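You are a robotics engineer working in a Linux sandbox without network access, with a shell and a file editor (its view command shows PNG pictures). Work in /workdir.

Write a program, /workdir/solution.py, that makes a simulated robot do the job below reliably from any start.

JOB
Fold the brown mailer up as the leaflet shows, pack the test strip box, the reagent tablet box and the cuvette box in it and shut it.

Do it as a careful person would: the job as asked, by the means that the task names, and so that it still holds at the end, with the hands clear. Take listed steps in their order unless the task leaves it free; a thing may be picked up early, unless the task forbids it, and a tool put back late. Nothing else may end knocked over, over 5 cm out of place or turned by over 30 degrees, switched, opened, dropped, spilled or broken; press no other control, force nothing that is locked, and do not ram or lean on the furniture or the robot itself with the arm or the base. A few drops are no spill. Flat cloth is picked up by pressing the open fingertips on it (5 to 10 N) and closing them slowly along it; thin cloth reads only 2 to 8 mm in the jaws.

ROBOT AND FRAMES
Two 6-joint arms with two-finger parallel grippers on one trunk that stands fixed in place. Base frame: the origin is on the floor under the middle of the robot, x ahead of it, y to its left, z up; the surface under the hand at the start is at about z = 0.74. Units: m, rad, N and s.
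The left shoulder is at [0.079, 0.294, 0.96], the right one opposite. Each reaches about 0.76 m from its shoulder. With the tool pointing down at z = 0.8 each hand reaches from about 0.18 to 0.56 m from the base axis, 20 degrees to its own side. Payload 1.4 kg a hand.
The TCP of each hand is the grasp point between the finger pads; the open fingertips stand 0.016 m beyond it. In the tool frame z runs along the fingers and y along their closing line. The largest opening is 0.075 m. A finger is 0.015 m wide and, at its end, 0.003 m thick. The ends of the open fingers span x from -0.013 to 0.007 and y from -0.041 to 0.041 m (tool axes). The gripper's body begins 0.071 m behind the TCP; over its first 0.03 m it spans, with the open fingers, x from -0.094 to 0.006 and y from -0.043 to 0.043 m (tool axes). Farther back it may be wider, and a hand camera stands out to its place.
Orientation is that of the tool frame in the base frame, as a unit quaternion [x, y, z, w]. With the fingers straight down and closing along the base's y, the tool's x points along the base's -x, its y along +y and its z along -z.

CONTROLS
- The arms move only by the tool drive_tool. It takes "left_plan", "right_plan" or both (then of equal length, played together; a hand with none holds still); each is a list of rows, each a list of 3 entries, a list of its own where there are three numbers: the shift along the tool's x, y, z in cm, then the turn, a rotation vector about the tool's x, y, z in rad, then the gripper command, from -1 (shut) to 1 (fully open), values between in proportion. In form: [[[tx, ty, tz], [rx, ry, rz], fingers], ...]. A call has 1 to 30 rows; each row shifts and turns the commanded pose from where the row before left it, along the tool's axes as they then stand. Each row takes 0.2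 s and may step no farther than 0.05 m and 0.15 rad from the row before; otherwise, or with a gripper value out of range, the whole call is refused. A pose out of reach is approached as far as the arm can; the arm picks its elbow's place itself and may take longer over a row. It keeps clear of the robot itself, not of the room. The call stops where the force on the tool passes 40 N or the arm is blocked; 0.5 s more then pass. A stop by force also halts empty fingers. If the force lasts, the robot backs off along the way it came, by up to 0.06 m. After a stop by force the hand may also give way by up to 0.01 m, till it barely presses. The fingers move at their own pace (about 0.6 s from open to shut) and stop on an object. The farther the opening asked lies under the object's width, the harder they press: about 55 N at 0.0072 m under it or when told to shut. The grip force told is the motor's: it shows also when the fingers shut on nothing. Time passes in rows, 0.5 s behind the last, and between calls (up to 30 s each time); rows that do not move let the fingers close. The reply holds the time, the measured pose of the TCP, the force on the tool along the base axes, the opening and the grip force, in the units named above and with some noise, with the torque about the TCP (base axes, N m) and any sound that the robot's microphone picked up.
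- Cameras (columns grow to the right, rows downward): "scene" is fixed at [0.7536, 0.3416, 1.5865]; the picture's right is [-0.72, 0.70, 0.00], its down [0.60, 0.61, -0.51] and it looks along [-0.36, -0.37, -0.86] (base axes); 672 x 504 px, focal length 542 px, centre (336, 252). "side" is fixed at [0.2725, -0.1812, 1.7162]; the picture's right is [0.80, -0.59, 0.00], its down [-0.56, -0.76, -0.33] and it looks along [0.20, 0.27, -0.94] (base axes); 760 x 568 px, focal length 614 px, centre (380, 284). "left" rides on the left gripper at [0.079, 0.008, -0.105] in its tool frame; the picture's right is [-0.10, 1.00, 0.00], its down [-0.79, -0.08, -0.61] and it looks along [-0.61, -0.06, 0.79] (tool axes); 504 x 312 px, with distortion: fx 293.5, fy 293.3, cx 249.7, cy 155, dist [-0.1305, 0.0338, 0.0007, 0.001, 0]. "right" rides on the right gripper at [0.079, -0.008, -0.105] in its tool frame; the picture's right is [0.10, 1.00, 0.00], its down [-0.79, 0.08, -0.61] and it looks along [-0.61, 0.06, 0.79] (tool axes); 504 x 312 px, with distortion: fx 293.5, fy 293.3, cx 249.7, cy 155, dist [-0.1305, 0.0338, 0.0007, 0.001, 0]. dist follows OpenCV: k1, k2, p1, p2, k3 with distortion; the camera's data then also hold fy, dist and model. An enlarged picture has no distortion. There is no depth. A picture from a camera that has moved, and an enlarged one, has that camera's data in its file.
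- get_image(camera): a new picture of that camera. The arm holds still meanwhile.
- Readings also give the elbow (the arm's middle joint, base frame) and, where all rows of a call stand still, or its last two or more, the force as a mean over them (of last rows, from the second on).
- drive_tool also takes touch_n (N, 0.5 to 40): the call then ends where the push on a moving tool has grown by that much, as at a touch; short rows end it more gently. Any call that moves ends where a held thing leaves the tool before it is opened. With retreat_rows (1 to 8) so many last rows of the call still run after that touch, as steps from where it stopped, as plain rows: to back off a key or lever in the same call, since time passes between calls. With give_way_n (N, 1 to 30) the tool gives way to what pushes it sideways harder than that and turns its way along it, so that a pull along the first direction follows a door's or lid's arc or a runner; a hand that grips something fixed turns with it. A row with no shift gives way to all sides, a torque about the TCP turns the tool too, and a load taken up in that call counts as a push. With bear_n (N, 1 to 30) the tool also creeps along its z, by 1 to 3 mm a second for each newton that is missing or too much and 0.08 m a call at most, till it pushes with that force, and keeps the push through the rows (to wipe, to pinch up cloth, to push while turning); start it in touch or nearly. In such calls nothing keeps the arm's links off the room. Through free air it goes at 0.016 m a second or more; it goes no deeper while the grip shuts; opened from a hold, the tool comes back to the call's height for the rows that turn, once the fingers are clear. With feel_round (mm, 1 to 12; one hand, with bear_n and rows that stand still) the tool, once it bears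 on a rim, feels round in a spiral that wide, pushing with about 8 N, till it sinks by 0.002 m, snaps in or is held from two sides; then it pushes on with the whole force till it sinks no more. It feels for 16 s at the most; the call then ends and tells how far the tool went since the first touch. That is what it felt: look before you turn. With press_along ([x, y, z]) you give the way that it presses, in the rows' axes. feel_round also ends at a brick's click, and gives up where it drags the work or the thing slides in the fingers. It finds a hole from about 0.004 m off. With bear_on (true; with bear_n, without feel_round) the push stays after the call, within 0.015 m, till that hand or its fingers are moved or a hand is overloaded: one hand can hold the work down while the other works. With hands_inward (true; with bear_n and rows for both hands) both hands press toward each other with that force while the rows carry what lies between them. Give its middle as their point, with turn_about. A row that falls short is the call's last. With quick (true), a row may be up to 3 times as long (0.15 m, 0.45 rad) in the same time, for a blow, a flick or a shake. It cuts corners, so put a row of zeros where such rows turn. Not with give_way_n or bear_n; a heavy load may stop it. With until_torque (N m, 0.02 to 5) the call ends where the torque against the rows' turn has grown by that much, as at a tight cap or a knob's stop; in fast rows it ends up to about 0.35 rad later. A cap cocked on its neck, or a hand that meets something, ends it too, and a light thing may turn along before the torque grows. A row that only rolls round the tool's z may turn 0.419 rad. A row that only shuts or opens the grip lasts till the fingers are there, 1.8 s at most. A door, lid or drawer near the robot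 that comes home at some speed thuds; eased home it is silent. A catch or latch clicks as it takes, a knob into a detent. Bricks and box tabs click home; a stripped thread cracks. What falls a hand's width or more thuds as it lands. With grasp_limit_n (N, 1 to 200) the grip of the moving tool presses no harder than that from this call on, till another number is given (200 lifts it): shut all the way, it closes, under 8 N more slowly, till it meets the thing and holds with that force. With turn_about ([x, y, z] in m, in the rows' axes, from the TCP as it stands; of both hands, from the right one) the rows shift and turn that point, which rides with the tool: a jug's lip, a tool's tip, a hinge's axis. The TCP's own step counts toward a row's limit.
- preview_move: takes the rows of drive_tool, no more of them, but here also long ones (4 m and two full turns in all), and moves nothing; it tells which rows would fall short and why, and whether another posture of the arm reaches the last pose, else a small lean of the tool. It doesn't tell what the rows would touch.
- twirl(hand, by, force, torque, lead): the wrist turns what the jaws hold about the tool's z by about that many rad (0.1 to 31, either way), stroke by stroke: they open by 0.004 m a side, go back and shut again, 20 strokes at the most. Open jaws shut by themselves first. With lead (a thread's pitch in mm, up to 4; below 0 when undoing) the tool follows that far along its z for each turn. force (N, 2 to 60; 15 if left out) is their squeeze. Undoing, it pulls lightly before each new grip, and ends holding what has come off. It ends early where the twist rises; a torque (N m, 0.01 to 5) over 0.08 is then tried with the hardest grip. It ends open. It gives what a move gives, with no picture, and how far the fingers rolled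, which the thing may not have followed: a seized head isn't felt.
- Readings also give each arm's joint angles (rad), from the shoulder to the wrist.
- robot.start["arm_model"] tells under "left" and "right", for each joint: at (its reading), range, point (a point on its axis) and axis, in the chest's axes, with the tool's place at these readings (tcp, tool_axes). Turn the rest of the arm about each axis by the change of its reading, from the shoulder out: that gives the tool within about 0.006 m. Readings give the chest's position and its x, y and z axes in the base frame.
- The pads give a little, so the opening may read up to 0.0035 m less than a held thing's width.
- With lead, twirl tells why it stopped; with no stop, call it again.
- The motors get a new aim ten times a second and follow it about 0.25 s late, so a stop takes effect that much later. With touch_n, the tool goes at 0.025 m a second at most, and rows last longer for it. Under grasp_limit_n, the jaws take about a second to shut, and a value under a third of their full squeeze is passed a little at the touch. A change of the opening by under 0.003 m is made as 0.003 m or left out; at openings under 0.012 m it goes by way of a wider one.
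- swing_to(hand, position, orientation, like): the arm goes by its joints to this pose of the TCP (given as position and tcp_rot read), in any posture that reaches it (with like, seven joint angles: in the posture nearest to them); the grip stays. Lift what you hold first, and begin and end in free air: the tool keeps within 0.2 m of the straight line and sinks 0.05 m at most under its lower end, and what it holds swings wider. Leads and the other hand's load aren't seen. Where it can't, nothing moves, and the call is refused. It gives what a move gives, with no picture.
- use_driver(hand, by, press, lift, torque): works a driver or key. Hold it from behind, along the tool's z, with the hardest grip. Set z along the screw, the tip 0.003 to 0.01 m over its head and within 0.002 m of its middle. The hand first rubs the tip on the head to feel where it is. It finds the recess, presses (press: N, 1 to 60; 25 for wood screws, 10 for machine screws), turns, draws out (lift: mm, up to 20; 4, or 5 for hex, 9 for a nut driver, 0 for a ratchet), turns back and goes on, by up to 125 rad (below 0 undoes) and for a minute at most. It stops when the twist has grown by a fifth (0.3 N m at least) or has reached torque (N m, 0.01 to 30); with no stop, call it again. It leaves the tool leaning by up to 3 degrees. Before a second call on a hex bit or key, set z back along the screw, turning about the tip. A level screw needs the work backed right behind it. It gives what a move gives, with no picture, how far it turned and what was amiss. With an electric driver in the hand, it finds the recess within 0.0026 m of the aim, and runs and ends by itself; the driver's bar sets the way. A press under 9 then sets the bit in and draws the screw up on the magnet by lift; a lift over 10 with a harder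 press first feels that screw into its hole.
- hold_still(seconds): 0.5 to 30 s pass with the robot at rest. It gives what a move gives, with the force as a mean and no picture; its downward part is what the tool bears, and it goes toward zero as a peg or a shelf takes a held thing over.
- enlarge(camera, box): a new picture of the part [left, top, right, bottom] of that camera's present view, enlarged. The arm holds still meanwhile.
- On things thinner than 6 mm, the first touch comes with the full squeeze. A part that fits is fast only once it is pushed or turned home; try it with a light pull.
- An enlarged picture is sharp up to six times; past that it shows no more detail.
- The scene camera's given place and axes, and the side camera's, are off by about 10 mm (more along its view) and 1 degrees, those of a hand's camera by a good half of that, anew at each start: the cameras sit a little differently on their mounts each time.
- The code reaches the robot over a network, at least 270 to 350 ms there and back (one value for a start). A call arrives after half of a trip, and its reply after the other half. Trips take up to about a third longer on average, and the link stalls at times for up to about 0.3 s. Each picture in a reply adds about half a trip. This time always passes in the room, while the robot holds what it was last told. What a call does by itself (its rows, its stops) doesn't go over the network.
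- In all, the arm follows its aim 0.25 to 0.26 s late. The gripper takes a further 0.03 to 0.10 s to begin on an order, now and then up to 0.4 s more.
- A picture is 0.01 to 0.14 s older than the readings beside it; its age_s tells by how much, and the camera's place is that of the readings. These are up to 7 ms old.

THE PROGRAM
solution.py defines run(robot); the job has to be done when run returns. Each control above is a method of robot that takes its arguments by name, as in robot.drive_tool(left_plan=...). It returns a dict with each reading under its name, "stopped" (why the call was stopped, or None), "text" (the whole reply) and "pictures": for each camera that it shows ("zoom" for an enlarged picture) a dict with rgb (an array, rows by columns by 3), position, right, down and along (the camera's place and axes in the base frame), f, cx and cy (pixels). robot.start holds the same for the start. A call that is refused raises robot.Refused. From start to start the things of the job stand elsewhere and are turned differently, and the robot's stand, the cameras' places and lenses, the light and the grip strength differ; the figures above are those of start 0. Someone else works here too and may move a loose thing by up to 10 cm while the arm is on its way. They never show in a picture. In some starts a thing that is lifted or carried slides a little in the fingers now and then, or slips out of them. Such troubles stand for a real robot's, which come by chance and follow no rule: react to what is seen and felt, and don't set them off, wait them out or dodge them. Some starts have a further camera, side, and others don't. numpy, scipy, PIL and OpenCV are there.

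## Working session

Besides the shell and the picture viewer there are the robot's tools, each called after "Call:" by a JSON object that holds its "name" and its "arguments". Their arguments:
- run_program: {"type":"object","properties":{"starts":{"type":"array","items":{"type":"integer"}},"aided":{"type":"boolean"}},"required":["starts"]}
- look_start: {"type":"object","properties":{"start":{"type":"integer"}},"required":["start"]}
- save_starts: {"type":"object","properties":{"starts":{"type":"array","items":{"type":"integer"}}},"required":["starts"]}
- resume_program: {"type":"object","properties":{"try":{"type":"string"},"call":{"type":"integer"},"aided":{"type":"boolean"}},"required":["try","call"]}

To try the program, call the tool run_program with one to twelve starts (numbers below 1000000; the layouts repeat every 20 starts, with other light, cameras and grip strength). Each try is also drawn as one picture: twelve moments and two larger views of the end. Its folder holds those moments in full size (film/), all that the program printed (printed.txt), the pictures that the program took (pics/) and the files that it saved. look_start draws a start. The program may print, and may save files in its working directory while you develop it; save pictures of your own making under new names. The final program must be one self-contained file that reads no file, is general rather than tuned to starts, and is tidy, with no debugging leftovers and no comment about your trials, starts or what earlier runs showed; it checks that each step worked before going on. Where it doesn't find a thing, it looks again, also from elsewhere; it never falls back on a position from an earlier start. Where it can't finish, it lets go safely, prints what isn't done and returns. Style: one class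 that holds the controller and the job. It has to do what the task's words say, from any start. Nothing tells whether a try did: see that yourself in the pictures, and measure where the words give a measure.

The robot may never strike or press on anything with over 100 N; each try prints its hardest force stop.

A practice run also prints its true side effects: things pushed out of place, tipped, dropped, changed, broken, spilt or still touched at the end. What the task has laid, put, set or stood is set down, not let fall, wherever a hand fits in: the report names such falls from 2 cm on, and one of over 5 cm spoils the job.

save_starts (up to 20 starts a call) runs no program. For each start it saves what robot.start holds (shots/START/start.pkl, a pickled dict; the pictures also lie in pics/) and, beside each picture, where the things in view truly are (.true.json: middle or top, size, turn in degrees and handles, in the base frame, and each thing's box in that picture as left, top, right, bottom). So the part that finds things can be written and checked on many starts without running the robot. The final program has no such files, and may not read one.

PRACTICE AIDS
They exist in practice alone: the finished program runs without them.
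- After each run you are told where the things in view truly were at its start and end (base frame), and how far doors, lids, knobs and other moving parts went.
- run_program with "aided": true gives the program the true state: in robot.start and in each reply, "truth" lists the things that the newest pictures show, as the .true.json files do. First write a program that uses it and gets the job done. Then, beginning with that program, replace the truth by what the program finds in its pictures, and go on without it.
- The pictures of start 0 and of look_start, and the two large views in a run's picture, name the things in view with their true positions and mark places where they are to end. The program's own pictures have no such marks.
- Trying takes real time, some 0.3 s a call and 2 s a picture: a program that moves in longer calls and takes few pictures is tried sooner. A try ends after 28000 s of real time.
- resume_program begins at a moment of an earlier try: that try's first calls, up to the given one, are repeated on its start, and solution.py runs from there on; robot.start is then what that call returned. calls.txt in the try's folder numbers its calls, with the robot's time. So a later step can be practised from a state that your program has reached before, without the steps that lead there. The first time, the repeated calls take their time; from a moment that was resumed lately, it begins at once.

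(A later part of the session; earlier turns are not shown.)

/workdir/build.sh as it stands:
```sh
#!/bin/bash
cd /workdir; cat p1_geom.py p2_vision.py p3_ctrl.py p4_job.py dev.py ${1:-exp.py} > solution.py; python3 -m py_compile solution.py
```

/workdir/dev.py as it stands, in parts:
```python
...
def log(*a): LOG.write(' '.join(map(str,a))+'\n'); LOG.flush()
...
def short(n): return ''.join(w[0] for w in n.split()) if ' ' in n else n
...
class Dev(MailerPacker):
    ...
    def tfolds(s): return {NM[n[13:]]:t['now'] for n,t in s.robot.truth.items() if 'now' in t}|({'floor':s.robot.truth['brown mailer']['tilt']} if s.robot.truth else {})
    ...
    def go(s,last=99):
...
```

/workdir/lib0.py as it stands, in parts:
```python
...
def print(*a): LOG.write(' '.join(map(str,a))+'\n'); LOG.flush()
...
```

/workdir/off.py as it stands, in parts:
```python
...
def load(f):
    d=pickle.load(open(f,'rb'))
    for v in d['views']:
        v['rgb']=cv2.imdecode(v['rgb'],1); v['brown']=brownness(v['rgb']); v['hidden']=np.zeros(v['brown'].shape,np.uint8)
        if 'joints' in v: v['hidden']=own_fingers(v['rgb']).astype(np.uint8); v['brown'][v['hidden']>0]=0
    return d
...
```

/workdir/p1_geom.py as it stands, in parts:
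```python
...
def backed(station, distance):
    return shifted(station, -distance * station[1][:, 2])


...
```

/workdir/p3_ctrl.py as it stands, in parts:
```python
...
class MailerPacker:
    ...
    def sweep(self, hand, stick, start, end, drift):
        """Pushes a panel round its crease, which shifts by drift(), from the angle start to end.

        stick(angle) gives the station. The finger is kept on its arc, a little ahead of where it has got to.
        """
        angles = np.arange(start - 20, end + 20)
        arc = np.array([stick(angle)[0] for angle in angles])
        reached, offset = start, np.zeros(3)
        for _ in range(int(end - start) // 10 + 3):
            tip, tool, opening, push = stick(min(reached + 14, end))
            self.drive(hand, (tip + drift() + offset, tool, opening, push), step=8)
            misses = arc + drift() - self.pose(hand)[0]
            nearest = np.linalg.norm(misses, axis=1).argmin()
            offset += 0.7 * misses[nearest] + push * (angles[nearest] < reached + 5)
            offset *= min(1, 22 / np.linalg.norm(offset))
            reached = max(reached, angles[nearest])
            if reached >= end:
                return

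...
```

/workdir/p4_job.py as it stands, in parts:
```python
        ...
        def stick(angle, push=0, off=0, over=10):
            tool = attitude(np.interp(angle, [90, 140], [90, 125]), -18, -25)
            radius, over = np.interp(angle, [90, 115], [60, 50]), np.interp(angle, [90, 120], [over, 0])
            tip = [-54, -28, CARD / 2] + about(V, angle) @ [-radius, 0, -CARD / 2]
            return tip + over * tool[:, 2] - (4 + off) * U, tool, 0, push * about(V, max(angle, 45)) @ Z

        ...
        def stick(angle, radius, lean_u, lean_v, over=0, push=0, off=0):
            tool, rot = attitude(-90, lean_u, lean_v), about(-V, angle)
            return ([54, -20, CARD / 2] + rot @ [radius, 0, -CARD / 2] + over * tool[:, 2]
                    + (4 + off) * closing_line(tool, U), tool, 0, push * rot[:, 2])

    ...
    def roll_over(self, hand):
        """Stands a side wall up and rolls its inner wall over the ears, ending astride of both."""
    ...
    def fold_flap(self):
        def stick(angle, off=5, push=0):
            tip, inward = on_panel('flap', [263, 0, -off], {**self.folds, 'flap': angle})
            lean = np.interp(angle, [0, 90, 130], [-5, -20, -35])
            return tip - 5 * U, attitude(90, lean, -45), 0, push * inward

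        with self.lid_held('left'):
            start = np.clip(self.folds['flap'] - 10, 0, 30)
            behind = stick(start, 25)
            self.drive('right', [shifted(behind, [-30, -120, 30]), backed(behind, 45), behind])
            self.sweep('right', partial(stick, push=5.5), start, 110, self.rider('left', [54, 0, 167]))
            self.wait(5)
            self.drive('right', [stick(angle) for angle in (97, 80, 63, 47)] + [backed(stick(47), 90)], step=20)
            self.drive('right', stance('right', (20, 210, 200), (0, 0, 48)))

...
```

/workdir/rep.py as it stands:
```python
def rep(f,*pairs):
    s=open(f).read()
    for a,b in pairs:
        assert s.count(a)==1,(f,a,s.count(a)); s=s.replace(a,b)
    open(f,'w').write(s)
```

```bash
cd /workdir && sed -n 60,135p p1_geom.py; for d in runs/08[35]_*; do echo -n "${d#runs/} "; sed -n '/^== 11/,/^== 12/p' $d/log.txt | grep -E 'roll_over|nudge' | head -11 | sed -E 's/.*> ?//' | sed -E 's/(front|ro|floor|U|V|TH)=-?[0-9]+ ?//g' | tail -9 | tr '\n' '|'; echo; done
```

```text
        (69, 110, 22, -25, 5, -5)]


def blank_panels():
    """Name -> (parent, point on the crease, crease axis, outline) for every panel of the blank.

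    The floor's own crease stands for the whole mailer rocking on the foot of its back wall.
    """
    def both(half):
        return half + [(u, -v) for u, v in half[::-1]]

    panels = {
        'floor': (None, (54, 0), V, both([(-54, 98), (54, 98)])),
        'front': ('floor', (-54, 0), V, both([(-54, 95), (-114.5, 95)])),
        'back': ('floor', (54, 0), -V, both([(54, 95), (115, 95)])),
        'lid': ('back', (115, 0), -V, both([(115, 87), (220, 87)])),
        'flap': ('lid', (220, 0), -V, both([(220, 82), (253, 82), (263, 79), (271, 71), (273.7, 61)]))}
    ear = [(57, 95), (57.3, 140.5), (61, 144), (97.5, 144), (112.5, 120), (112.5, 95)]
    for hand, k in SIDE.items():
        for name, parent, crease, outline in (
                ('front ear', 'front', 95, [(-u, v) for u, v in ear]),
                ('back ear', 'back', 95, ear),
                ('outer', 'floor', 98.3, [(-55, 98.3), (-55, 159.4), (55, 159.4), (55, 98.3)]),
                ('top', hand + ' outer', 159.4, [(-51.5, 159.4), (-51.5, 166), (51.5, 166), (51.5, 159.4)]),
                ('inner', hand + ' top', 166, [(-51.5, 166), (-47.7, 224.5), (47.7, 224.5), (51.5, 166)]),
                ('front tab', hand + ' inner', 224.5, [(-38.5, 224.5), (-36.5, 228), (-20.5, 228), (-18, 224.5)]),
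                ('back tab', hand + ' inner', 224.5, [(38.5, 224.5), (36.5, 228), (20.5, 228), (18, 224.5)]),
                ('wing', 'lid', 87, [(117.5, 87), (121, 102), (129, 114), (143, 127), (162, 138.5),
                                     (195, 138.5), (212, 87)])):
            panels[f'{hand} {name}'] = (parent, (0, k * crease), k * U, [(u, k * v) for u, v in outline])
    return panels


PANELS = blank_panels()


def turn(vector):
    """The rotation matrix of a rotation vector in rad."""
    return cv2.Rodrigues(np.asarray(vector, float))[0]


def turn_vector(matrix):
    return Rotation.from_matrix(matrix).as_rotvec()


def about(axis, degrees):
    return turn(np.asarray(axis, float) * np.radians(degrees))


def cos_sin(degrees):
    return np.cos(np.radians(degrees)), np.sin(np.radians(degrees))


def attitude(heading, lean_u=0, lean_v=0):
    """A tool orientation: the fingers flare toward heading, and the wrist leans toward u and v."""
    return about(V, lean_u) @ about(U, -lean_v) @ about(Z, heading) @ np.diag([-1.0, 1.0, -1.0])


def stance(hand, tip, angles, opening=None, push=None):
    """A station as given for the left hand, and its mirror image for the right one."""
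    mirror = np.array([1, SIDE[hand], 1])
    return (mirror * tip, attitude(*np.multiply(angles, [SIDE[hand], 1, SIDE[hand]])), opening,
            None if push is None else mirror * push)


def shifted(station, shift):
    return (station[0] + shift, *station[1:3])


def backed(station, distance):
    return shifted(station, -distance * station[1][:, 2])


def closing_line(tool, toward):
    """The direction from the middle of the jaws to the finger that lies toward this side."""
    return tool[:, 1] * np.sign(tool[:, 1] @ toward)
083_start100 back=87|back=86 ||lt=5 lo=8 li=4 |lt=7 lo=85 li=6 lbe=89|lt=33 lo=90 li=13 lbe=90|lt=91 lo=85|lt=98 lo=89 li=49|li=53|
083_start101 back=87|back=85 ||lt=5 li=4 lo=8 |lt=7 li=6 lo=84 lbe=88|lt=28 li=13 lo=90 lbe=90 lfe=90|lt=89 lo=84|lt=96 li=50 lo=89|li=54|
083_start102 back=87||back=86|lo=7 lt=5 li=5 |lo=84 lt=7 lbe=88 li=6|lo=90 lt=28 lbe=90 li=13|lo=86 lt=88 lbe=94 li=15|lfe=89 lo=89 lt=95 lbe=90 li=52 |li=55|
083_start103 back=87 |back=86 ||li=4 lt=5 lo=9 |li=6 lt=7 lo=84|li=13 lt=30 lo=90 lbe=90|lt=90 lo=85 lbe=93|li=50 lt=98 lo=89 lbe=90|li=53|
083_start104 back=87|back=86 ||li=4 lt=5 lo=8 |li=6 lt=7 lo=84 lbe=88|li=13 lt=30 lo=90 lbe=90|li=14 lt=89 lo=85|li=50 lt=98 lo=89|li=54|
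083_start105 back=88|back=86 ||lt=5 li=4 lo=9 |lt=7 li=6 lo=84 lbe=89|lt=30 li=13 lo=90 lbe=90|lt=90 lo=84 lbe=94|lt=98 li=50 lo=89 lfe=90 lbe=89|li=54|
083_start108 back=87|back=86 ||li=4 lt=4 lo=8 |li=6 lt=7 lo=84 lbe=89|li=13 lt=30 lo=90 lfe=90 lbe=90|li=15 lt=89 lo=86 lbe=94|li=50 lt=98 lo=89 lbe=90|li=53|
083_start111 back=87|back=85 ||li=4 lt=4 lo=8 |li=6 lt=7 lo=84 lbe=88|li=13 lfe=90 lt=32 lo=90 lbe=90|lt=90 lo=86 lbe=92|li=52 lt=96 lo=89 lbe=90|li=55|
083_start115 back=88|back=86 ||lt=5 lo=8 li=4 |lt=7 lo=84 li=6 lbe=88|lt=30 lo=90 li=13 lbe=90|lt=91 lo=85|lt=98 lo=89 li=51|li=54|
083_start119 back=88|back=87 ||li=4 lt=5 lo=8 |li=6 lt=7 lo=85 lbe=89|li=13 lt=32 lo=90 lbe=90|lt=92 lo=84|li=48 lt=98 lo=89|li=52|
083_start70 back=88|back=86 ||lo=8 lt=4 li=4 |lo=83 lt=7 li=6 lbe=88|lo=90 lt=29 li=13 lbe=90|lo=85 lt=90 lbe=95|lo=89 lt=98 li=52 lbe=89|li=56|
083_start76 back=87|back=86 ||li=4 lt=5 lo=8 |li=6 lt=7 lo=84 lbe=88|li=13 lt=30 lo=90 lfe=90 lbe=90|li=15 lt=88 lo=86 lbe=96|li=50 lt=97 lo=89 lbe=90|li=54|
085_start120 back=87|back=85 ||lo=7 lt=4 li=4 |lo=84 lt=7 li=6 lbe=88|lo=90 lt=32 li=13 lbe=90|lo=85 lt=90 lbe=92|lo=89 lt=98 li=50 lbe=90|li=54|
085_start122 back=88|back=87 ||lo=7 lt=4 li=4 |lfe=89 lo=85 lt=7 li=6 lbe=89|lo=90 lt=27 li=13 lbe=90|lo=85 lt=90 lbe=94|lo=89 lt=98 li=51 lbe=89|li=54|
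085_start124 back=88|back=86 ||li=4 lt=5 lo=8 |li=6 lt=7 lo=84|li=13 lfe=90 lt=30 lo=90 lbe=90|lt=91 lo=84 lbe=94|li=48 lt=98 lo=89 back=87 lbe=89|li=53|
085_start128 back=88|back=86 ||li=4 lt=4 lo=8 |li=6 lt=7 lo=84 lbe=88|li=13 lt=30 lo=90 lbe=90|li=15 lt=88 lo=86 lbe=93|li=50 lt=96 lo=89 lbe=90 lfe=89|li=54|
085_start132 back=87|back=85 ||back=84 ||||||
085_start133 back=87|back=86 ||lo=8 lt=5 li=4 |lo=84 lt=7 li=6 lbe=88|lo=90 lt=29 li=13 lbe=90|lo=85 lt=90|lo=89 lt=97 li=52|li=55|
085_start134 back=88|back=86 ||lt=5 li=4 lo=8 |lt=7 li=6 lo=84 |lt=29 li=14 lo=90 lbe=92|lt=70 li=34 lo=87|lt=57 li=90 lo=88 back=76 lbe=89|lt=55 li=95|
085_start135 back=88|back=86 ||lt=5 lo=8 li=4 |lt=7 lo=84 li=6 lbe=88|lt=30 lo=90 li=13 lbe=90|lt=89 lo=84 lbe=92|lt=97 lo=89 li=48 lbe=90|li=53|
085_start136 back=87|back=86 ||li=4 lt=5 lo=9 |li=6 lt=7 lo=83 lbe=88|li=13 lt=28 lo=90 lfe=90 lbe=90|lt=89 lo=86 lbe=97|li=50 lt=98 lo=89 lbe=89|li=54|
085_start137 back=87|back=86 ||lt=5 li=4 lo=8 |lbe=89 lt=7 li=6 lo=85|lbe=90 lt=32 li=13 lo=90|lbe=93 lt=90 lo=85|lbe=90 lt=98 li=49 lo=89|li=54|
085_start138 back=88|back=86 ||li=4 lt=5 lo=9 |li=6 lt=7 lo=85 lbe=89|li=13 lt=32 lo=90 lbe=90|lt=91 lo=85 lbe=93|li=49 lt=98 lo=89 lbe=90|li=53|
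085_start139 back=87|back=86 ||lt=5 lo=8 li=4 |lt=7 lo=86 li=6 lbe=89|lt=32 lo=90 li=13 lbe=90|lt=89 lo=86 lbe=93|lt=97 lo=89 li=51 lbe=90|li=53|
```

```bash
cd /workdir && sed -n '/^== 6/,/^== 11/p' runs/085_start134/log.txt | grep -E '^==|back=' | grep -v '^S' | sed -E 's/\|[lr] .*>/>/' | cut -c1-120; echo; sed -n '/^== 11/,/^== 12/p' runs/085_start132/log.txt | grep -v survey: | head -16 | cut -c1-190
```

```text
== 6 fold the back wall: call 210 t 370 real 688
  #214 overfold_back:1200 > back=83 lid=4
  #215 overfold_back:1201 > back=136 rbe=-2 lid=7
  #216 overfold_back:1203 > front=67 back=143 rbe=-13 lw=6 lid=21
  #217 wait > front=62 back=148 rbe=-27 lid=16
  #218 overfold_back:1205 > front=68 back=87 rbe=-11 lw=10 lid=7
== 7 fold the left front ear in: call 230 t 416 real 767
  #233 front_wall_held:1234 > front=87 back=86 V=2
== 8 fold the right front ear in: call 249 t 458 real 900
== 9 fold the left back ear in: call 268 t 499 real 1020
  #270 lid_held:1251 > back=83 lid=5 U=-7
  #271 lid_held:1254 > back=82
== 10 fold the right back ear in: call 287 t 541 real 1107
  #289 lid_held:1251 > back=79 lw=3 lid=4 U=-7
  #290 lid_held:1254 > back=82 V=2
  #292 fold_ear:1271 > back=80 rbe=153 lid=6 U=-12
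== 11 roll the left wall: call 306 t 583 real 1220

== 11 roll the left wall: call 289 t 529 real 1139
  #290 front_wall_held:1230 |r [-58 -53  34] e[-1.8  0.6  0.7] F[-3 -1  0] g36.0 > 
  #291 front_wall_held:1231 |r [-58 -53  34] e[-1.8  0.6  0.5] F[-1 -2  3] g2.5 > 
  #292 front_wall_held:1234 |r [-56 -57  32] e[-1.2 -2.9 -1.3] F[-3  0 12] g2.5 > front=87
S #298 [379.8   0.4   0. ] err [-0.6 -0.8  0.5] front=87 back=83 rfe=88 rbe=86(91) lfe=87 lbe=86(89) lw=10(16) lid=4
  #299 nudge_back_wall:1289 |l [95 81 41] e[2.8 0.8 2.6] F[-1  0  2] g0.0 > 
  #300 nudge_back_wall:1290 |l [56 80 40] e[-4.4 -0.2  0.2] F[ 5  2 -2] g0.0 > back=92 U=-1 V=2
  #301 nudge_back_wall:1291 |l [ 80 170  62] e[-0.3 -0.3  1.9] F[-3 -2  0] g0.0 > back=87
  #302 roll_over:1305 |l [ -7 251  11] e[-0.6  1.2  0.3] F[0 0 2] g0.0 |r [-52 -58  47] e[ 0.7  0.  -1.3] F[ 0  1 -3] g3.4 > front=86 back=85 floor=6 V=-3
  #303 roll_over:1309 |l [ -7 209  10] e[-0.5  4.1  1.4] F[ 3  2 -3] g0.0 > front=87 V=-5
  #304 roll_over:1310 |r [-52 -52  34] e[1.3 1.5 0.2] F[ 1  1 15] g2.5 > front=90 back=84 floor=0 U=2 V=6
  #305 roll_over:1311 |l [-10 118  81] e[-4.  -2.8  2.6] F[1 0 0] g61.1 > 
  #306 roll_over:1313 |l [-13  89  64] e[-7.3 -1.8 -2.9] F[-2  0  0] g53.9 > 
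  #307 roll_over:1313 |l [-18  98  45] e[-12.1   8.8  -9.1] F[-3  3  1] g41.8 > 
  #308 roll_over:1313 |l [-15  94  23] e[-9.  15.  -5.2] F[-1  1  1] g49.0 > 
  #309 roll_over:1313 |l [-14  93  17] e[-7.9 14.1 -2.5] F[0 0 1] g45.9 > 
```

```bash
cd /workdir && cat > rl.py <<'E'
import pickle,glob,re,sys
def states(d):
    out={}; fh=open(d+'/states.pkl','rb')
    try:
        while 1:
            e=pickle.load(fh); out[e['calls']]=e
    except EOFError: pass
    return out
def T(e,n): return e['truth']['brown mailer '+n]['now']
if __name__=='__main__':
  for d in sorted(glob.glob('runs/08[1-9]_*')):
    try: L=open(d+'/log.txt').read()
    except: continue
    if '== 11' not in L: continue
    L=L[L.index('== 11'):]
    c=[int(x) for x in re.findall(r'#(\d+) (?:roll_over|nudge)',L)][2:10]
    S=states(d)
    if len(c)<8: continue
    print(d[5:].ljust(13),'back',*[f"{T(S[k],'back wall'):5.1f}" for k in c],'| lid',*[f"{T(S[k],'lid'):4.1f}" for k in (c[0],c[5])],'lw',*[f"{T(S[k],'left lid wing'):4.1f}" for k in (c[0],c[4],c[5])],'lbe',*[f"{T(S[k],'left back ear'):4.1f}" for k in c[3:7]],'lt',f"{T(S[c[6]],'left wall top'):.0f}")
E
python3 rl.py
```

```text
083_start100  back  87.1  85.7  85.6  85.1  85.1  85.1  85.1  86.3 | lid  4.2  4.2 lw  7.7  7.7  7.7 lbe 87.1 88.8 90.1 90.4 lt 91
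083_start101  back  86.9  85.3  85.3  84.6  84.6  84.6  84.6  85.4 | lid  4.9  4.9 lw  9.2  9.2  9.2 lbe 83.9 88.4 90.1 90.6 lt 89
083_start102  back  87.4  86.3  86.1  85.7  85.7  85.7  85.7  85.0 | lid  2.3  2.3 lw  9.2  9.3  9.3 lbe 81.5 88.3 90.1 93.7 lt 88
083_start103  back  87.2  85.5  85.3  84.8  84.8  84.8  84.8  86.3 | lid  6.2  6.2 lw  8.1  8.1  8.1 lbe 87.6 88.5 90.1 93.2 lt 90
083_start104  back  87.1  85.6  85.6  84.9  84.9  84.9  84.9  85.9 | lid  3.5  3.5 lw  7.5  7.5  7.5 lbe 84.3 88.4 90.1 91.1 lt 89
083_start105  back  87.9  86.3  86.3  85.6  85.6  85.6  85.6  87.2 | lid  3.5  3.5 lw  7.3  7.3  7.3 lbe 84.1 88.6 90.1 94.3 lt 90
083_start108  back  87.2  85.6  85.4  84.6  84.6  84.6  84.6  86.0 | lid  2.9  2.9 lw  9.0  9.0  9.0 lbe 86.1 88.6 90.1 93.8 lt 89
083_start111  back  86.9  84.9  84.9  84.5  84.5  84.5  84.5  85.5 | lid  2.0  2.0 lw  9.4  9.4  9.4 lbe 85.2 88.5 90.1 92.3 lt 90
083_start115  back  87.5  85.9  85.9  85.4  85.4  85.4  85.4  85.9 | lid  2.5  2.4 lw  6.3  6.4  6.4 lbe 84.1 88.5 90.1 89.5 lt 91
083_start119  back  87.8  86.6  86.4  86.3  86.3  86.3  86.3  87.3 | lid  3.7  3.7 lw  6.5  6.5  6.5 lbe 84.3 88.7 90.1 91.1 lt 92
083_start70   back  88.0  86.3  86.3  85.6  85.6  85.6  85.6  86.8 | lid  3.7  3.7 lw  7.9  7.9  7.9 lbe 84.4 88.3 90.1 94.8 lt 90
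083_start76   back  87.3  85.9  85.8  85.2  85.2  85.2  85.2  85.7 | lid  3.5  3.5 lw  9.6  9.6  9.6 lbe 83.3 88.4 90.1 95.6 lt 88
085_start120  back  87.0  85.3  85.3  84.7  84.7  84.7  84.7  86.1 | lid  4.5  4.5 lw  7.6  7.6  7.6 lbe 85.9 88.5 90.1 92.4 lt 90
085_start122  back  88.3  86.7  86.7  86.3  86.3  86.3  86.3  86.4 | lid  5.1  5.1 lw  7.8  7.8  7.8 lbe 82.4 88.6 90.1 93.7 lt 90
085_start124  back  87.7  86.0  86.0  85.3  85.3  85.3  85.3  87.2 | lid  3.0  3.0 lw  7.9  7.9  8.0 lbe 87.8 88.6 90.1 93.5 lt 91
085_start128  back  87.7  86.1  85.8  85.4  85.4  85.4  85.4  85.4 | lid  2.6  2.6 lw  7.0  7.1  7.1 lbe 82.3 88.4 90.1 93.0 lt 88
085_start132  back  87.0  84.7  84.2  83.5  83.5  83.5  83.5  83.5 | lid  4.1  3.9 lw  9.9  9.9  9.9 lbe 85.4 85.4 85.4 85.4 lt 0
085_start133  back  87.1  85.6  85.4  85.0  85.0  85.0  85.0  85.5 | lid  3.6  3.6 lw  8.9  8.9  8.9 lbe 84.1 88.4 90.1 90.9 lt 90
085_start134  back  87.7  86.1  86.0  85.6  85.6  85.6  85.6  76.0 | lid  6.0  6.0 lw  9.4 10.2 10.2 lbe 86.6 87.4 91.5 90.4 lt 70
085_start135  back  87.5  85.9  85.7  85.4  85.4  85.4  85.4  85.8 | lid  3.0  3.0 lw  8.3  8.3  8.3 lbe 83.2 88.4 90.1 92.1 lt 89
085_start136  back  87.4  85.6  85.6  85.0  85.0  85.0  85.0  86.5 | lid  3.3  3.3 lw  9.8  9.8  9.8 lbe 83.8 88.3 90.1 97.3 lt 89
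085_start137  back  87.3  85.7  85.5  84.9  84.9  84.9  84.9  86.2 | lid  3.5  3.5 lw  9.4  9.4  9.4 lbe 85.6 88.7 90.1 93.3 lt 90
085_start138  back  87.8  86.3  86.3  85.9  85.9  85.9  85.9  86.5 | lid  3.7  3.7 lw  6.8  6.8  6.8 lbe 84.0 88.7 90.1 92.9 lt 91
085_start139  back  87.1  85.6  85.6  85.0  85.0  85.0  85.0  85.6 | lid  4.8  4.8 lw  6.2  6.2  6.2 lbe 83.4 88.7 90.1 92.9 lt 89
```

```bash
cd /workdir && python3 - <<'E'
from rep import rep
rep('p3_ctrl.py',("for _ in range(int(end - start) // 10 + 3):","for _ in range(int(end - start) // 4):"),("offset *= min(1, 22 / np.linalg.norm(offset))","offset *= min(1, 25 / np.linalg.norm(offset))"))
rep('p4_job.py',("partial(stick, push=5.5), start, 110,","partial(stick, push=5.5), start, 116,"),
("for angle in (97, 80, 63, 47)] + [backed(stick(47), 90)]","for angle in (102, 84, 66, 47)] + [backed(stick(47), 90)]"))
E
grep -n -E '^(315|316|430|431) ' runs/085_start134/calls.txt runs/085_start122/calls.txt
cat > exp.py <<'E'
def snap(d,*cams):
    for c in cams: d.robot.get_image(camera=c)
def run(robot):
    if robot.start['time']>700:
        d=Dev(robot,'085_start122/ck16')
        orig=d.drive
        def drive(hand,way,**o):
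            if isinstance(way,list) and len(way)==11:
                for w in way: orig(hand,w,**o)
            else: orig(hand,way,**o)
        d.drive=drive
        d.go()
    else:
        d=Dev(robot,('085_start134',315)); d.clicks=0
        orig=d.drive
        def drive(hand,way,**o):
            orig(hand,way,**o)
            if hand=='left' and o.get('step') in (10,15) and isinstance(way,list) and len(way[0])>3 and way[0][0][0]<-3 and len(way)<3:
                log('P',{short(k):round(v,1) for k,v in d.tfolds().items() if abs(v)>1}); snap(d,'right','left')
        d.drive=drive
        d.roll_over('left')
E
./build.sh
```

```text
runs/085_start134/calls.txt:315:315 599.5 s get_image
runs/085_start134/calls.txt:316:316 603.2 s drive_tool
runs/085_start122/calls.txt:315:315 591.4 s drive_tool
runs/085_start122/calls.txt:316:316 593.5 s drive_tool
runs/085_start122/calls.txt:430:430 794.1 s swing_to
runs/085_start122/calls.txt:431:431 798.3 s drive_tool
```

Call:
{"name": "resume_program", "arguments": {"try": "085_start134", "call": 315, "aided": true}}

```text
start 134: the program crashed; ended at 603 s after 1 calls; force stops 0; side effects: kit box front is still touched; picture: runs/086_start134/film.png
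truly, at the start (base frame, m): brown mailer middle [0.413, -0.045, 0.741], turned -88.0 degrees; test strip box middle [0.427, 0.297, 0.748], turned -49.0 degrees; brown mailer inside top [0.417, -0.045, 0.743], turned -88.0 degrees; reagent tablet box middle [0.573, 0.173, 0.749], turned 158.0 degrees; cuvette box middle [0.584, -0.242, 0.748], turned 28.0 degrees; brown mailer front wall middle [0.329, -0.048, 0.741], turned to 0.0 degrees (shut 90.0, open 0.0); brown mailer right front ear middle [0.334, -0.166, 0.741], turned to -0.0 degrees (shut 90.0, open 0.0); brown mailer left front ear middle [0.326, 0.071, 0.741], turned to -0.0 degrees (shut 90.0, open 0.0); brown mailer right outer wall middle [0.417, -0.174, 0.741], turned to -0.0 degrees (shut 90.0, open 0.0); brown mailer left wall top middle [0.407, 0.118, 0.741], turned to 0.0 degrees (shut 90.0, open 0.0); brown mailer left inner wall middle [0.406, 0.151, 0.741], turned to 0.0 degrees (shut 90.0, open 0.0); brown mailer left outer wall middle [0.409, 0.084, 0.741], turned to -0.0 degrees (shut 90.0, open 0.0); brown mailer right wall top middle [0.419, -0.208, 0.741], turned to 0.0 degrees (shut 90.0, open 0.0); brown mailer right inner wall middle [0.42, -0.241, 0.741], turned to 0.0 degrees (shut 90.0, open 0.0); brown mailer back wall middle [0.498, -0.042, 0.741], turned to -0.0 degrees (shut 90.0, open 0.0); brown mailer right back ear middle [0.5, -0.161, 0.741], turned to 0.0 degrees (shut 90.0, open 0.0)
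truly, at the end (base frame, m): brown mailer middle [0.367, 0.007, 0.742], turned -90.0 degrees; test strip box middle [0.374, 0.432, 0.748], turned -90.0 degrees; brown mailer inside top [0.371, 0.007, 0.743], turned -90.0 degrees; reagent tablet box middle [0.48, 0.432, 0.749], turned 90.0 degrees; cuvette box middle [0.373, -0.43, 0.748], turned 89.0 degrees; brown mailer right front ear middle [0.336, -0.09, 0.772], turned to 87.6 degrees (shut 90.0, open 0.0); brown mailer left back ear middle [0.402, 0.103, 0.774], turned to 86.6 degrees (shut 90.0, open 0.0); brown mailer front wall middle [0.312, 0.006, 0.772], turned to 87.3 degrees (shut 90.0, open 0.0); brown mailer left lid wing middle [0.43, 0.116, 0.855], turned to 9.4 degrees (shut 90.0, open 0.0); brown mailer right back ear middle [0.403, -0.088, 0.774], turned to 89.7 degrees (shut 90.0, open 0.0); brown mailer right outer wall middle [0.368, -0.122, 0.742], turned to 0.4 degrees (shut 90.0, open 0.0); brown mailer back wall middle [0.426, 0.007, 0.772], turned to 80.4 degrees (shut 90.0, open 0.0); brown mailer left outer wall middle [0.367, 0.136, 0.742], turned to 0.0 degrees (shut 90.0, open 0.0); brown mailer lid middle [0.435, 0.007, 0.854], turned to 6.0 degrees (shut 90.0, open 0.0); brown mailer right wall top middle [0.368, -0.156, 0.742], turned to 0.8 degrees (shut 90.0, open 0.0); brown mailer left front ear middle [0.335, 0.101, 0.772], turned to 89.8 degrees (shut 90.0, open 0.0)
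truly, parts that move: brown mailer front wall turns from 90 (shut) to 0 (open) degrees: 0 at the start, 0 to 144.8 on the way, 87.3 at the end; brown mailer right front ear turns from 90 (shut) to 0 (open) degrees: -0 at the start, -23.2 to 149.7 on the way, 87.6 at the end; brown mailer left front ear turns from 90 (shut) to 0 (open) degrees: -0 at the start, -23.2 to 153.4 on the way, 89.8 at the end; brown mailer right outer wall turns from 90 (shut) to 0 (open) degrees: -0 at the start, -0.1 to 0.4 on the way, 0.4 at the end; brown mailer left wall top turns from 90 (shut) to 0 (open) degrees: 0 at the start, 0 to 0.6 on the way, 0.5 at the end; brown mailer left inner wall turns from 90 (shut) to 0 (open) degrees: 0 at the start, 0 to 0 on the way, -0 at the end; brown mailer left outer wall turns from 90 (shut) to 0 (open) degrees: -0 at the start, -0.1 to 0.2 on the way, 0 at the end; brown mailer right wall top turns from 90 (shut) to 0 (open) degrees: 0 at the start, 0 to 0.9 on the way, 0.8 at the end
Traceback (most recent call last):
  File "solution.py", line 1611, in run
    d.roll_over('left')
    ~~~~~~~~~~~^^^^^^^^
  File "solution.py", line 1303, in roll_over
    self.nudge_back_wall(hand)
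    ~~~~~~~~~~~~~~~~~~~~^^^^^^
  File "solution.py", line 1289, in nudge_back_wall
    self.drive(hand, [stick(60, 200, 90), stick(92, 150, 50), stick(92, 80, 38)])
    ~~~~~~~~~~^^^^^^^^^^^^^^^^^^^^^^^^^^^^^^^^^^^^^^^^^^^^^^^^^^^^^^^^^^^^^^^^^^^
  File "solution.py", line 1607, in drive
    orig(hand,way,**o)
    ~~~~^^^^^^^^^^^^^^
  File "solution.py", line 707, in drive
    self.move(**{hand: way}, **options)
    ~~~~~~~~~^^^^^^^^^^^^^^^^^^^^^^^^^^
  File "solution.py", line 1559, in move
    log(o,*ex,'>',s.state()); s.save('states')
                              ~~~~~~^^^^^^^^^^
  File "solution.py", line 1534, in save
    pickle.dump(d,open(name+'.pkl','ab' if name=='states' else 'wb'))
    ~~~~~~~~~~~^^^^^^^^^^^^^^^^^^^^^^^^^^^^^^^^^^^^^^^^^^^^^^^^^^^^^^
AttributeError: Can't get local object 'run.<locals>.drive'
```

Call:
{"name": "resume_program", "arguments": {"try": "085_start122", "call": 430, "aided": true}}

```text
start 122: the program crashed; ended at 794 s after 0 calls; force stops 1, the hardest at 42 N; side effects: none; picture: runs/087_start122/film.png
truly, at the start (base frame, m): brown mailer middle [0.39, 0.005, 0.741], turned -73.0 degrees; test strip box middle [0.538, 0.283, 0.748], turned 91.0 degrees; brown mailer inside top [0.394, 0.006, 0.743], turned -73.0 degrees; reagent tablet box middle [0.669, 0.327, 0.749], turned -153.0 degrees; cuvette box middle [0.362, -0.331, 0.748], turned -63.0 degrees; brown mailer front wall middle [0.31, -0.02, 0.741], turned to -0.0 degrees (shut 90.0, open 0.0); brown mailer right front ear middle [0.346, -0.133, 0.741], turned to -0.0 degrees (shut 90.0, open 0.0); brown mailer left front ear middle [0.276, 0.094, 0.741], turned to -0.0 degrees (shut 90.0, open 0.0); brown mailer right outer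 wall middle [0.429, -0.118, 0.741], turned to -0.0 degrees (shut 90.0, open 0.0); brown mailer right wall top middle [0.439, -0.151, 0.741], turned to 0.0 degrees (shut 90.0, open 0.0); brown mailer left outer wall middle [0.352, 0.128, 0.741], turned to -0.0 degrees (shut 90.0, open 0.0); brown mailer right inner wall middle [0.448, -0.183, 0.741], turned to 0.0 degrees (shut 90.0, open 0.0); brown mailer back wall middle [0.471, 0.03, 0.741], turned to -0.0 degrees (shut 90.0, open 0.0); brown mailer left wall top middle [0.342, 0.16, 0.741], turned to 0.0 degrees (shut 90.0, open 0.0); brown mailer right back ear middle [0.505, -0.084, 0.741], turned to 0.0 degrees (shut 90.0, open 0.0); brown mailer left inner wall middle [0.332, 0.192, 0.741], turned to 0.0 degrees (shut 90.0, open 0.0)
truly, at the end (base frame, m): brown mailer middle [0.394, -0.003, 0.741], turned -85.0 degrees; test strip box middle [0.395, 0.054, 0.751], turned 94.0 degrees; brown mailer inside top [0.398, -0.002, 0.743], turned -85.0 degrees; reagent tablet box middle [0.401, 0.001, 0.752], turned -86.0 degrees; cuvette box middle [0.397, -0.055, 0.751], turned -86.0 degrees; brown mailer left lid wing middle [0.433, 0.11, 0.855], turned to 8.0 degrees (shut 90.0, open 0.0); brown mailer right wall top middle [0.402, -0.097, 0.803], turned to 80.2 degrees (shut 90.0, open 0.0); brown mailer left wall top middle [0.387, 0.092, 0.803], turned to 80.3 degrees (shut 90.0, open 0.0); brown mailer right lid wing middle [0.454, -0.108, 0.855], turned to 0.1 degrees (shut 90.0, open 0.0); brown mailer left front ear middle [0.357, 0.09, 0.771], turned to 89.5 degrees (shut 90.0, open 0.0); brown mailer right outer wall middle [0.402, -0.101, 0.772], turned to 89.6 degrees (shut 90.0, open 0.0); brown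 mailer left outer wall middle [0.387, 0.096, 0.772], turned to 89.6 degrees (shut 90.0, open 0.0); brown mailer right inner wall middle [0.402, -0.094, 0.774], turned to 99.1 degrees (shut 90.0, open 0.0); brown mailer left inner wall middle [0.387, 0.089, 0.774], turned to 98.9 degrees (shut 90.0, open 0.0); brown mailer right back ear middle [0.432, -0.095, 0.771], turned to 89.5 degrees (shut 90.0, open 0.0); brown mailer left back ear middle [0.417, 0.095, 0.771], turned to 89.5 degrees (shut 90.0, open 0.0)
truly, parts that move: brown mailer front wall turns from 90 (shut) to 0 (open) degrees: -0 at the start, -0 to 146.6 on the way, 90.1 at the end; brown mailer right front ear turns from 90 (shut) to 0 (open) degrees: -0 at the start, -27.9 to 153.6 on the way, 89.5 at the end; brown mailer left front ear turns from 90 (shut) to 0 (open) degrees: -0 at the start, -27.9 to 150.2 on the way, 89.5 at the end; brown mailer right outer wall turns from 90 (shut) to 0 (open) degrees: -0 at the start, -0.1 to 90.4 on the way, 89.6 at the end; brown mailer right wall top turns from 90 (shut) to 0 (open) degrees: 0 at the start, 0 to 98.7 on the way, 80.2 at the end; brown mailer left outer wall turns from 90 (shut) to 0 (open) degrees: -0 at the start, -0.2 to 90.4 on the way, 89.6 at the end; brown mailer right inner wall turns from 90 (shut) to 0 (open) degrees: 0 at the start, 0 to 106.2 on the way, 99.1 at the end; brown mailer back wall turns from 90 (shut) to 0 (open) degrees: -0 at the start, -0 to 148.6 on the way, 89.2 at the end
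Traceback (most recent call last):
  File "solution.py", line 1602, in run
    d.go()
    ~~~~^^
  File "solution.py", line 1584, in go
    log(f'== {i} {text}{s.free_depth if i==1 else str()}: call {s.robot.n} t {s.reading["time"]:.0f} real {time.time()-T0:.0f}'); s.next=i; s.save(f'ck{i}')
                                                                                                                                            ~~~~~~^^^^^^^^^^
  File "solution.py", line 1534, in save
    pickle.dump(d,open(name+'.pkl','ab' if name=='states' else 'wb'))
    ~~~~~~~~~~~^^^^^^^^^^^^^^^^^^^^^^^^^^^^^^^^^^^^^^^^^^^^^^^^^^^^^^
AttributeError: Can't get local object 'run.<locals>.drive'
```

```bash
cd /workdir && cat > exp.py <<'E'
def snap(d,*cams):
    for c in cams: d.robot.get_image(camera=c)
class A(Dev):
    def drive(s,hand,way,**o):
        if isinstance(way,list) and len(way)==11:
            for w in way: super().drive(hand,w,**o)
        else: super().drive(hand,way,**o)
class B(Dev):
    def drive(s,hand,way,**o):
        super().drive(hand,way,**o)
        if hand=='left' and o.get('step') in (10,15) and isinstance(way,list) and way[0][0][0]<-3:
            log('P',{short(k):round(v,1) for k,v in s.tfolds().items() if abs(v)>1}); snap(s,'right','left')
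def run(robot):
    if robot.start['time']>700:
        A(robot,'085_start122/ck16').go()
    else:
        d=B(robot,('085_start134',315)); d.clicks=0
        d.roll_over('left')
E
./build.sh
```

```text
(no output)
```

Call:
{"name": "resume_program", "arguments": {"try": "085_start134", "call": 315, "aided": true}}

```text
start 134: the program ran to its end; ended at 630 s after 21 calls; force stops 0; side effects: kit box front is still touched; kit box left inner is still touched; picture: runs/088_start134/film.png
truly, at the start (base frame, m): brown mailer middle [0.413, -0.045, 0.741], turned -88.0 degrees; test strip box middle [0.427, 0.297, 0.748], turned -49.0 degrees; brown mailer inside top [0.417, -0.045, 0.743], turned -88.0 degrees; reagent tablet box middle [0.573, 0.173, 0.749], turned 158.0 degrees; cuvette box middle [0.584, -0.242, 0.748], turned 28.0 degrees; brown mailer front wall middle [0.329, -0.048, 0.741], turned to 0.0 degrees (shut 90.0, open 0.0); brown mailer right front ear middle [0.334, -0.166, 0.741], turned to -0.0 degrees (shut 90.0, open 0.0); brown mailer left front ear middle [0.326, 0.071, 0.741], turned to -0.0 degrees (shut 90.0, open 0.0); brown mailer right outer wall middle [0.417, -0.174, 0.741], turned to -0.0 degrees (shut 90.0, open 0.0); brown mailer left wall top middle [0.407, 0.118, 0.741], turned to 0.0 degrees (shut 90.0, open 0.0); brown mailer left inner wall middle [0.406, 0.151, 0.741], turned to 0.0 degrees (shut 90.0, open 0.0); brown mailer left outer wall middle [0.409, 0.084, 0.741], turned to -0.0 degrees (shut 90.0, open 0.0); brown mailer right wall top middle [0.419, -0.208, 0.741], turned to 0.0 degrees (shut 90.0, open 0.0); brown mailer right inner wall middle [0.42, -0.241, 0.741],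 turned to 0.0 degrees (shut 90.0, open 0.0); brown mailer back wall middle [0.498, -0.042, 0.741], turned to -0.0 degrees (shut 90.0, open 0.0); brown mailer right back ear middle [0.5, -0.161, 0.741], turned to 0.0 degrees (shut 90.0, open 0.0)
truly, at the end (base frame, m): brown mailer middle [0.367, 0.006, 0.741], turned -90.0 degrees; test strip box middle [0.374, 0.432, 0.748], turned -90.0 degrees; brown mailer inside top [0.371, 0.006, 0.743], turned -90.0 degrees; reagent tablet box middle [0.48, 0.432, 0.749], turned 90.0 degrees; cuvette box middle [0.373, -0.43, 0.748], turned 89.0 degrees; brown mailer left front ear middle [0.337, 0.1, 0.77], turned to 89.9 degrees (shut 90.0, open 0.0); brown mailer left inner wall middle [0.367, 0.084, 0.777], turned to 66.1 degrees (shut 90.0, open 0.0); brown mailer left outer wall middle [0.367, 0.105, 0.772], turned to 88.5 degrees (shut 90.0, open 0.0); brown mailer left wall top middle [0.367, 0.102, 0.803], turned to 85.8 degrees (shut 90.0, open 0.0); brown mailer right front ear middle [0.338, -0.09, 0.77], turned to 87.6 degrees (shut 90.0, open 0.0); brown mailer left back ear middle [0.401, 0.101, 0.773], turned to 89.2 degrees (shut 90.0, open 0.0); brown mailer front wall middle [0.314, 0.005, 0.772], turned to 91.2 degrees (shut 90.0, open 0.0); brown mailer right back ear middle [0.402, -0.089, 0.773], turned to 89.6 degrees (shut 90.0, open 0.0); brown mailer right outer wall middle [0.368, -0.123, 0.742], turned to 0.8 degrees (shut 90.0, open 0.0); brown mailer left lid wing middle [0.426, 0.115, 0.855], turned to 11.7 degrees (shut 90.0, open 0.0); brown mailer back wall middle [0.425, 0.006, 0.772], turned to 82.9 degrees (shut 90.0, open 0.0)
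truly, parts that move: brown mailer front wall turns from 90 (shut) to 0 (open) degrees: 0 at the start, 0 to 91.2 on the way, 91.2 at the end; brown mailer right front ear turns from 90 (shut) to 0 (open) degrees: -0 at the start, -0 to 87.6 on the way, 87.6 at the end; brown mailer left front ear turns from 90 (shut) to 0 (open) degrees: -0 at the start, -0 to 90 on the way, 89.9 at the end; brown mailer right outer wall turns from 90 (shut) to 0 (open) degrees: -0 at the start, -0 to 3.2 on the way, 0.8 at the end; brown mailer left wall top turns from 90 (shut) to 0 (open) degrees: 0 at the start, 0 to 85.8 on the way, 85.8 at the end; brown mailer left inner wall turns from 90 (shut) to 0 (open) degrees: 0 at the start, 0 to 66.1 on the way, 66.1 at the end; brown mailer left outer wall turns from 90 (shut) to 0 (open) degrees: -0 at the start, -0 to 90.4 on the way, 88.5 at the end; brown mailer right wall top turns from 90 (shut) to 0 (open) degrees: 0 at the start, 0 to 0.8 on the way, 0.8 at the end
```

Call:
{"name": "resume_program", "arguments": {"try": "085_start122", "call": 430, "aided": true}}

```text
start 122: the program ran to its end; ended at 1053 s after 150 calls; force stops 0; side effects: none; picture: runs/089_start122/film.png
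truly, at the start (base frame, m): brown mailer middle [0.39, 0.005, 0.741], turned -73.0 degrees; test strip box middle [0.538, 0.283, 0.748], turned 91.0 degrees; brown mailer inside top [0.394, 0.006, 0.743], turned -73.0 degrees; reagent tablet box middle [0.669, 0.327, 0.749], turned -153.0 degrees; cuvette box middle [0.362, -0.331, 0.748], turned -63.0 degrees; brown mailer front wall middle [0.31, -0.02, 0.741], turned to -0.0 degrees (shut 90.0, open 0.0); brown mailer right front ear middle [0.346, -0.133, 0.741], turned to -0.0 degrees (shut 90.0, open 0.0); brown mailer left front ear middle [0.276, 0.094, 0.741], turned to -0.0 degrees (shut 90.0, open 0.0); brown mailer right outer wall middle [0.429, -0.118, 0.741], turned to -0.0 degrees (shut 90.0, open 0.0); brown mailer right wall top middle [0.439, -0.151, 0.741], turned to 0.0 degrees (shut 90.0, open 0.0); brown mailer left outer wall middle [0.352, 0.128, 0.741], turned to -0.0 degrees (shut 90.0, open 0.0); brown mailer right inner wall middle [0.448, -0.183, 0.741], turned to 0.0 degrees (shut 90.0, open 0.0); brown mailer back wall middle [0.471, 0.03, 0.741], turned to -0.0 degrees (shut 90.0, open 0.0); brown mailer left wall top middle [0.342, 0.16, 0.741], turned to 0.0 degrees (shut 90.0, open 0.0); brown mailer right back ear middle [0.505, -0.084, 0.741], turned to 0.0 degrees (shut 90.0, open 0.0); brown mailer left inner wall middle [0.332, 0.192, 0.741], turned to 0.0 degrees (shut 90.0, open 0.0)
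truly, at the end (base frame, m): brown mailer middle [0.393, 0.002, 0.741], turned -86.0 degrees; test strip box middle [0.394, 0.063, 0.751], turned 94.0 degrees; brown mailer inside top [0.397, 0.003, 0.743], turned -86.0 degrees; reagent tablet box middle [0.4, 0.007, 0.752], turned -87.0 degrees; cuvette box middle [0.395, -0.052, 0.751], turned -87.0 degrees; brown mailer left wall top middle [0.387, 0.097, 0.803], turned to 80.5 degrees (shut 90.0, open 0.0); brown mailer right wall top middle [0.399, -0.093, 0.803], turned to 80.4 degrees (shut 90.0, open 0.0); brown mailer left outer wall middle [0.386, 0.101, 0.772], turned to 89.6 degrees (shut 90.0, open 0.0); brown mailer right outer wall middle [0.4, -0.096, 0.772], turned to 89.6 degrees (shut 90.0, open 0.0); brown mailer left lid wing middle [0.388, 0.088, 0.778], turned to 92.4 degrees (shut 90.0, open 0.0); brown mailer right lid wing middle [0.4, -0.083, 0.778], turned to 92.9 degrees (shut 90.0, open 0.0); brown mailer left inner wall middle [0.387, 0.094, 0.774], turned to 98.7 degrees (shut 90.0, open 0.0); brown mailer right inner wall middle [0.399, -0.089, 0.774], turned to 98.9 degrees (shut 90.0, open 0.0); brown mailer lid middle [0.393, 0.002, 0.8], turned to 91.2 degrees (shut 90.0, open 0.0); brown mailer front wall middle [0.339, -0.001, 0.772], turned to 89.2 degrees (shut 90.0, open 0.0); brown mailer tuck flap middle [0.342, -0.001, 0.771], turned to 88.3 degrees (shut 90.0, open 0.0)
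truly, parts that move: brown mailer front wall turns from 90 (shut) to 0 (open) degrees: -0 at the start, -0 to 91.3 on the way, 89.2 at the end; brown mailer right front ear turns from 90 (shut) to 0 (open) degrees: -0 at the start, -0 to 89.5 on the way, 89.5 at the end; brown mailer left front ear turns from 90 (shut) to 0 (open) degrees: -0 at the start, -0 to 89.5 on the way, 89.5 at the end; brown mailer right outer wall turns from 90 (shut) to 0 (open) degrees: -0 at the start, -0 to 89.6 on the way, 89.6 at the end; brown mailer right wall top turns from 90 (shut) to 0 (open) degrees: 0 at the start, 0 to 80.4 on the way, 80.4 at the end; brown mailer left outer wall turns from 90 (shut) to 0 (open) degrees: -0 at the start, -0 to 89.6 on the way, 89.6 at the end; brown mailer right inner wall turns from 90 (shut) to 0 (open) degrees: 0 at the start, 0 to 99.1 on the way, 98.9 at the end; brown mailer back wall turns from 90 (shut) to 0 (open) degrees: -0 at the start, -0 to 91.3 on the way, 91.2 at the end
```

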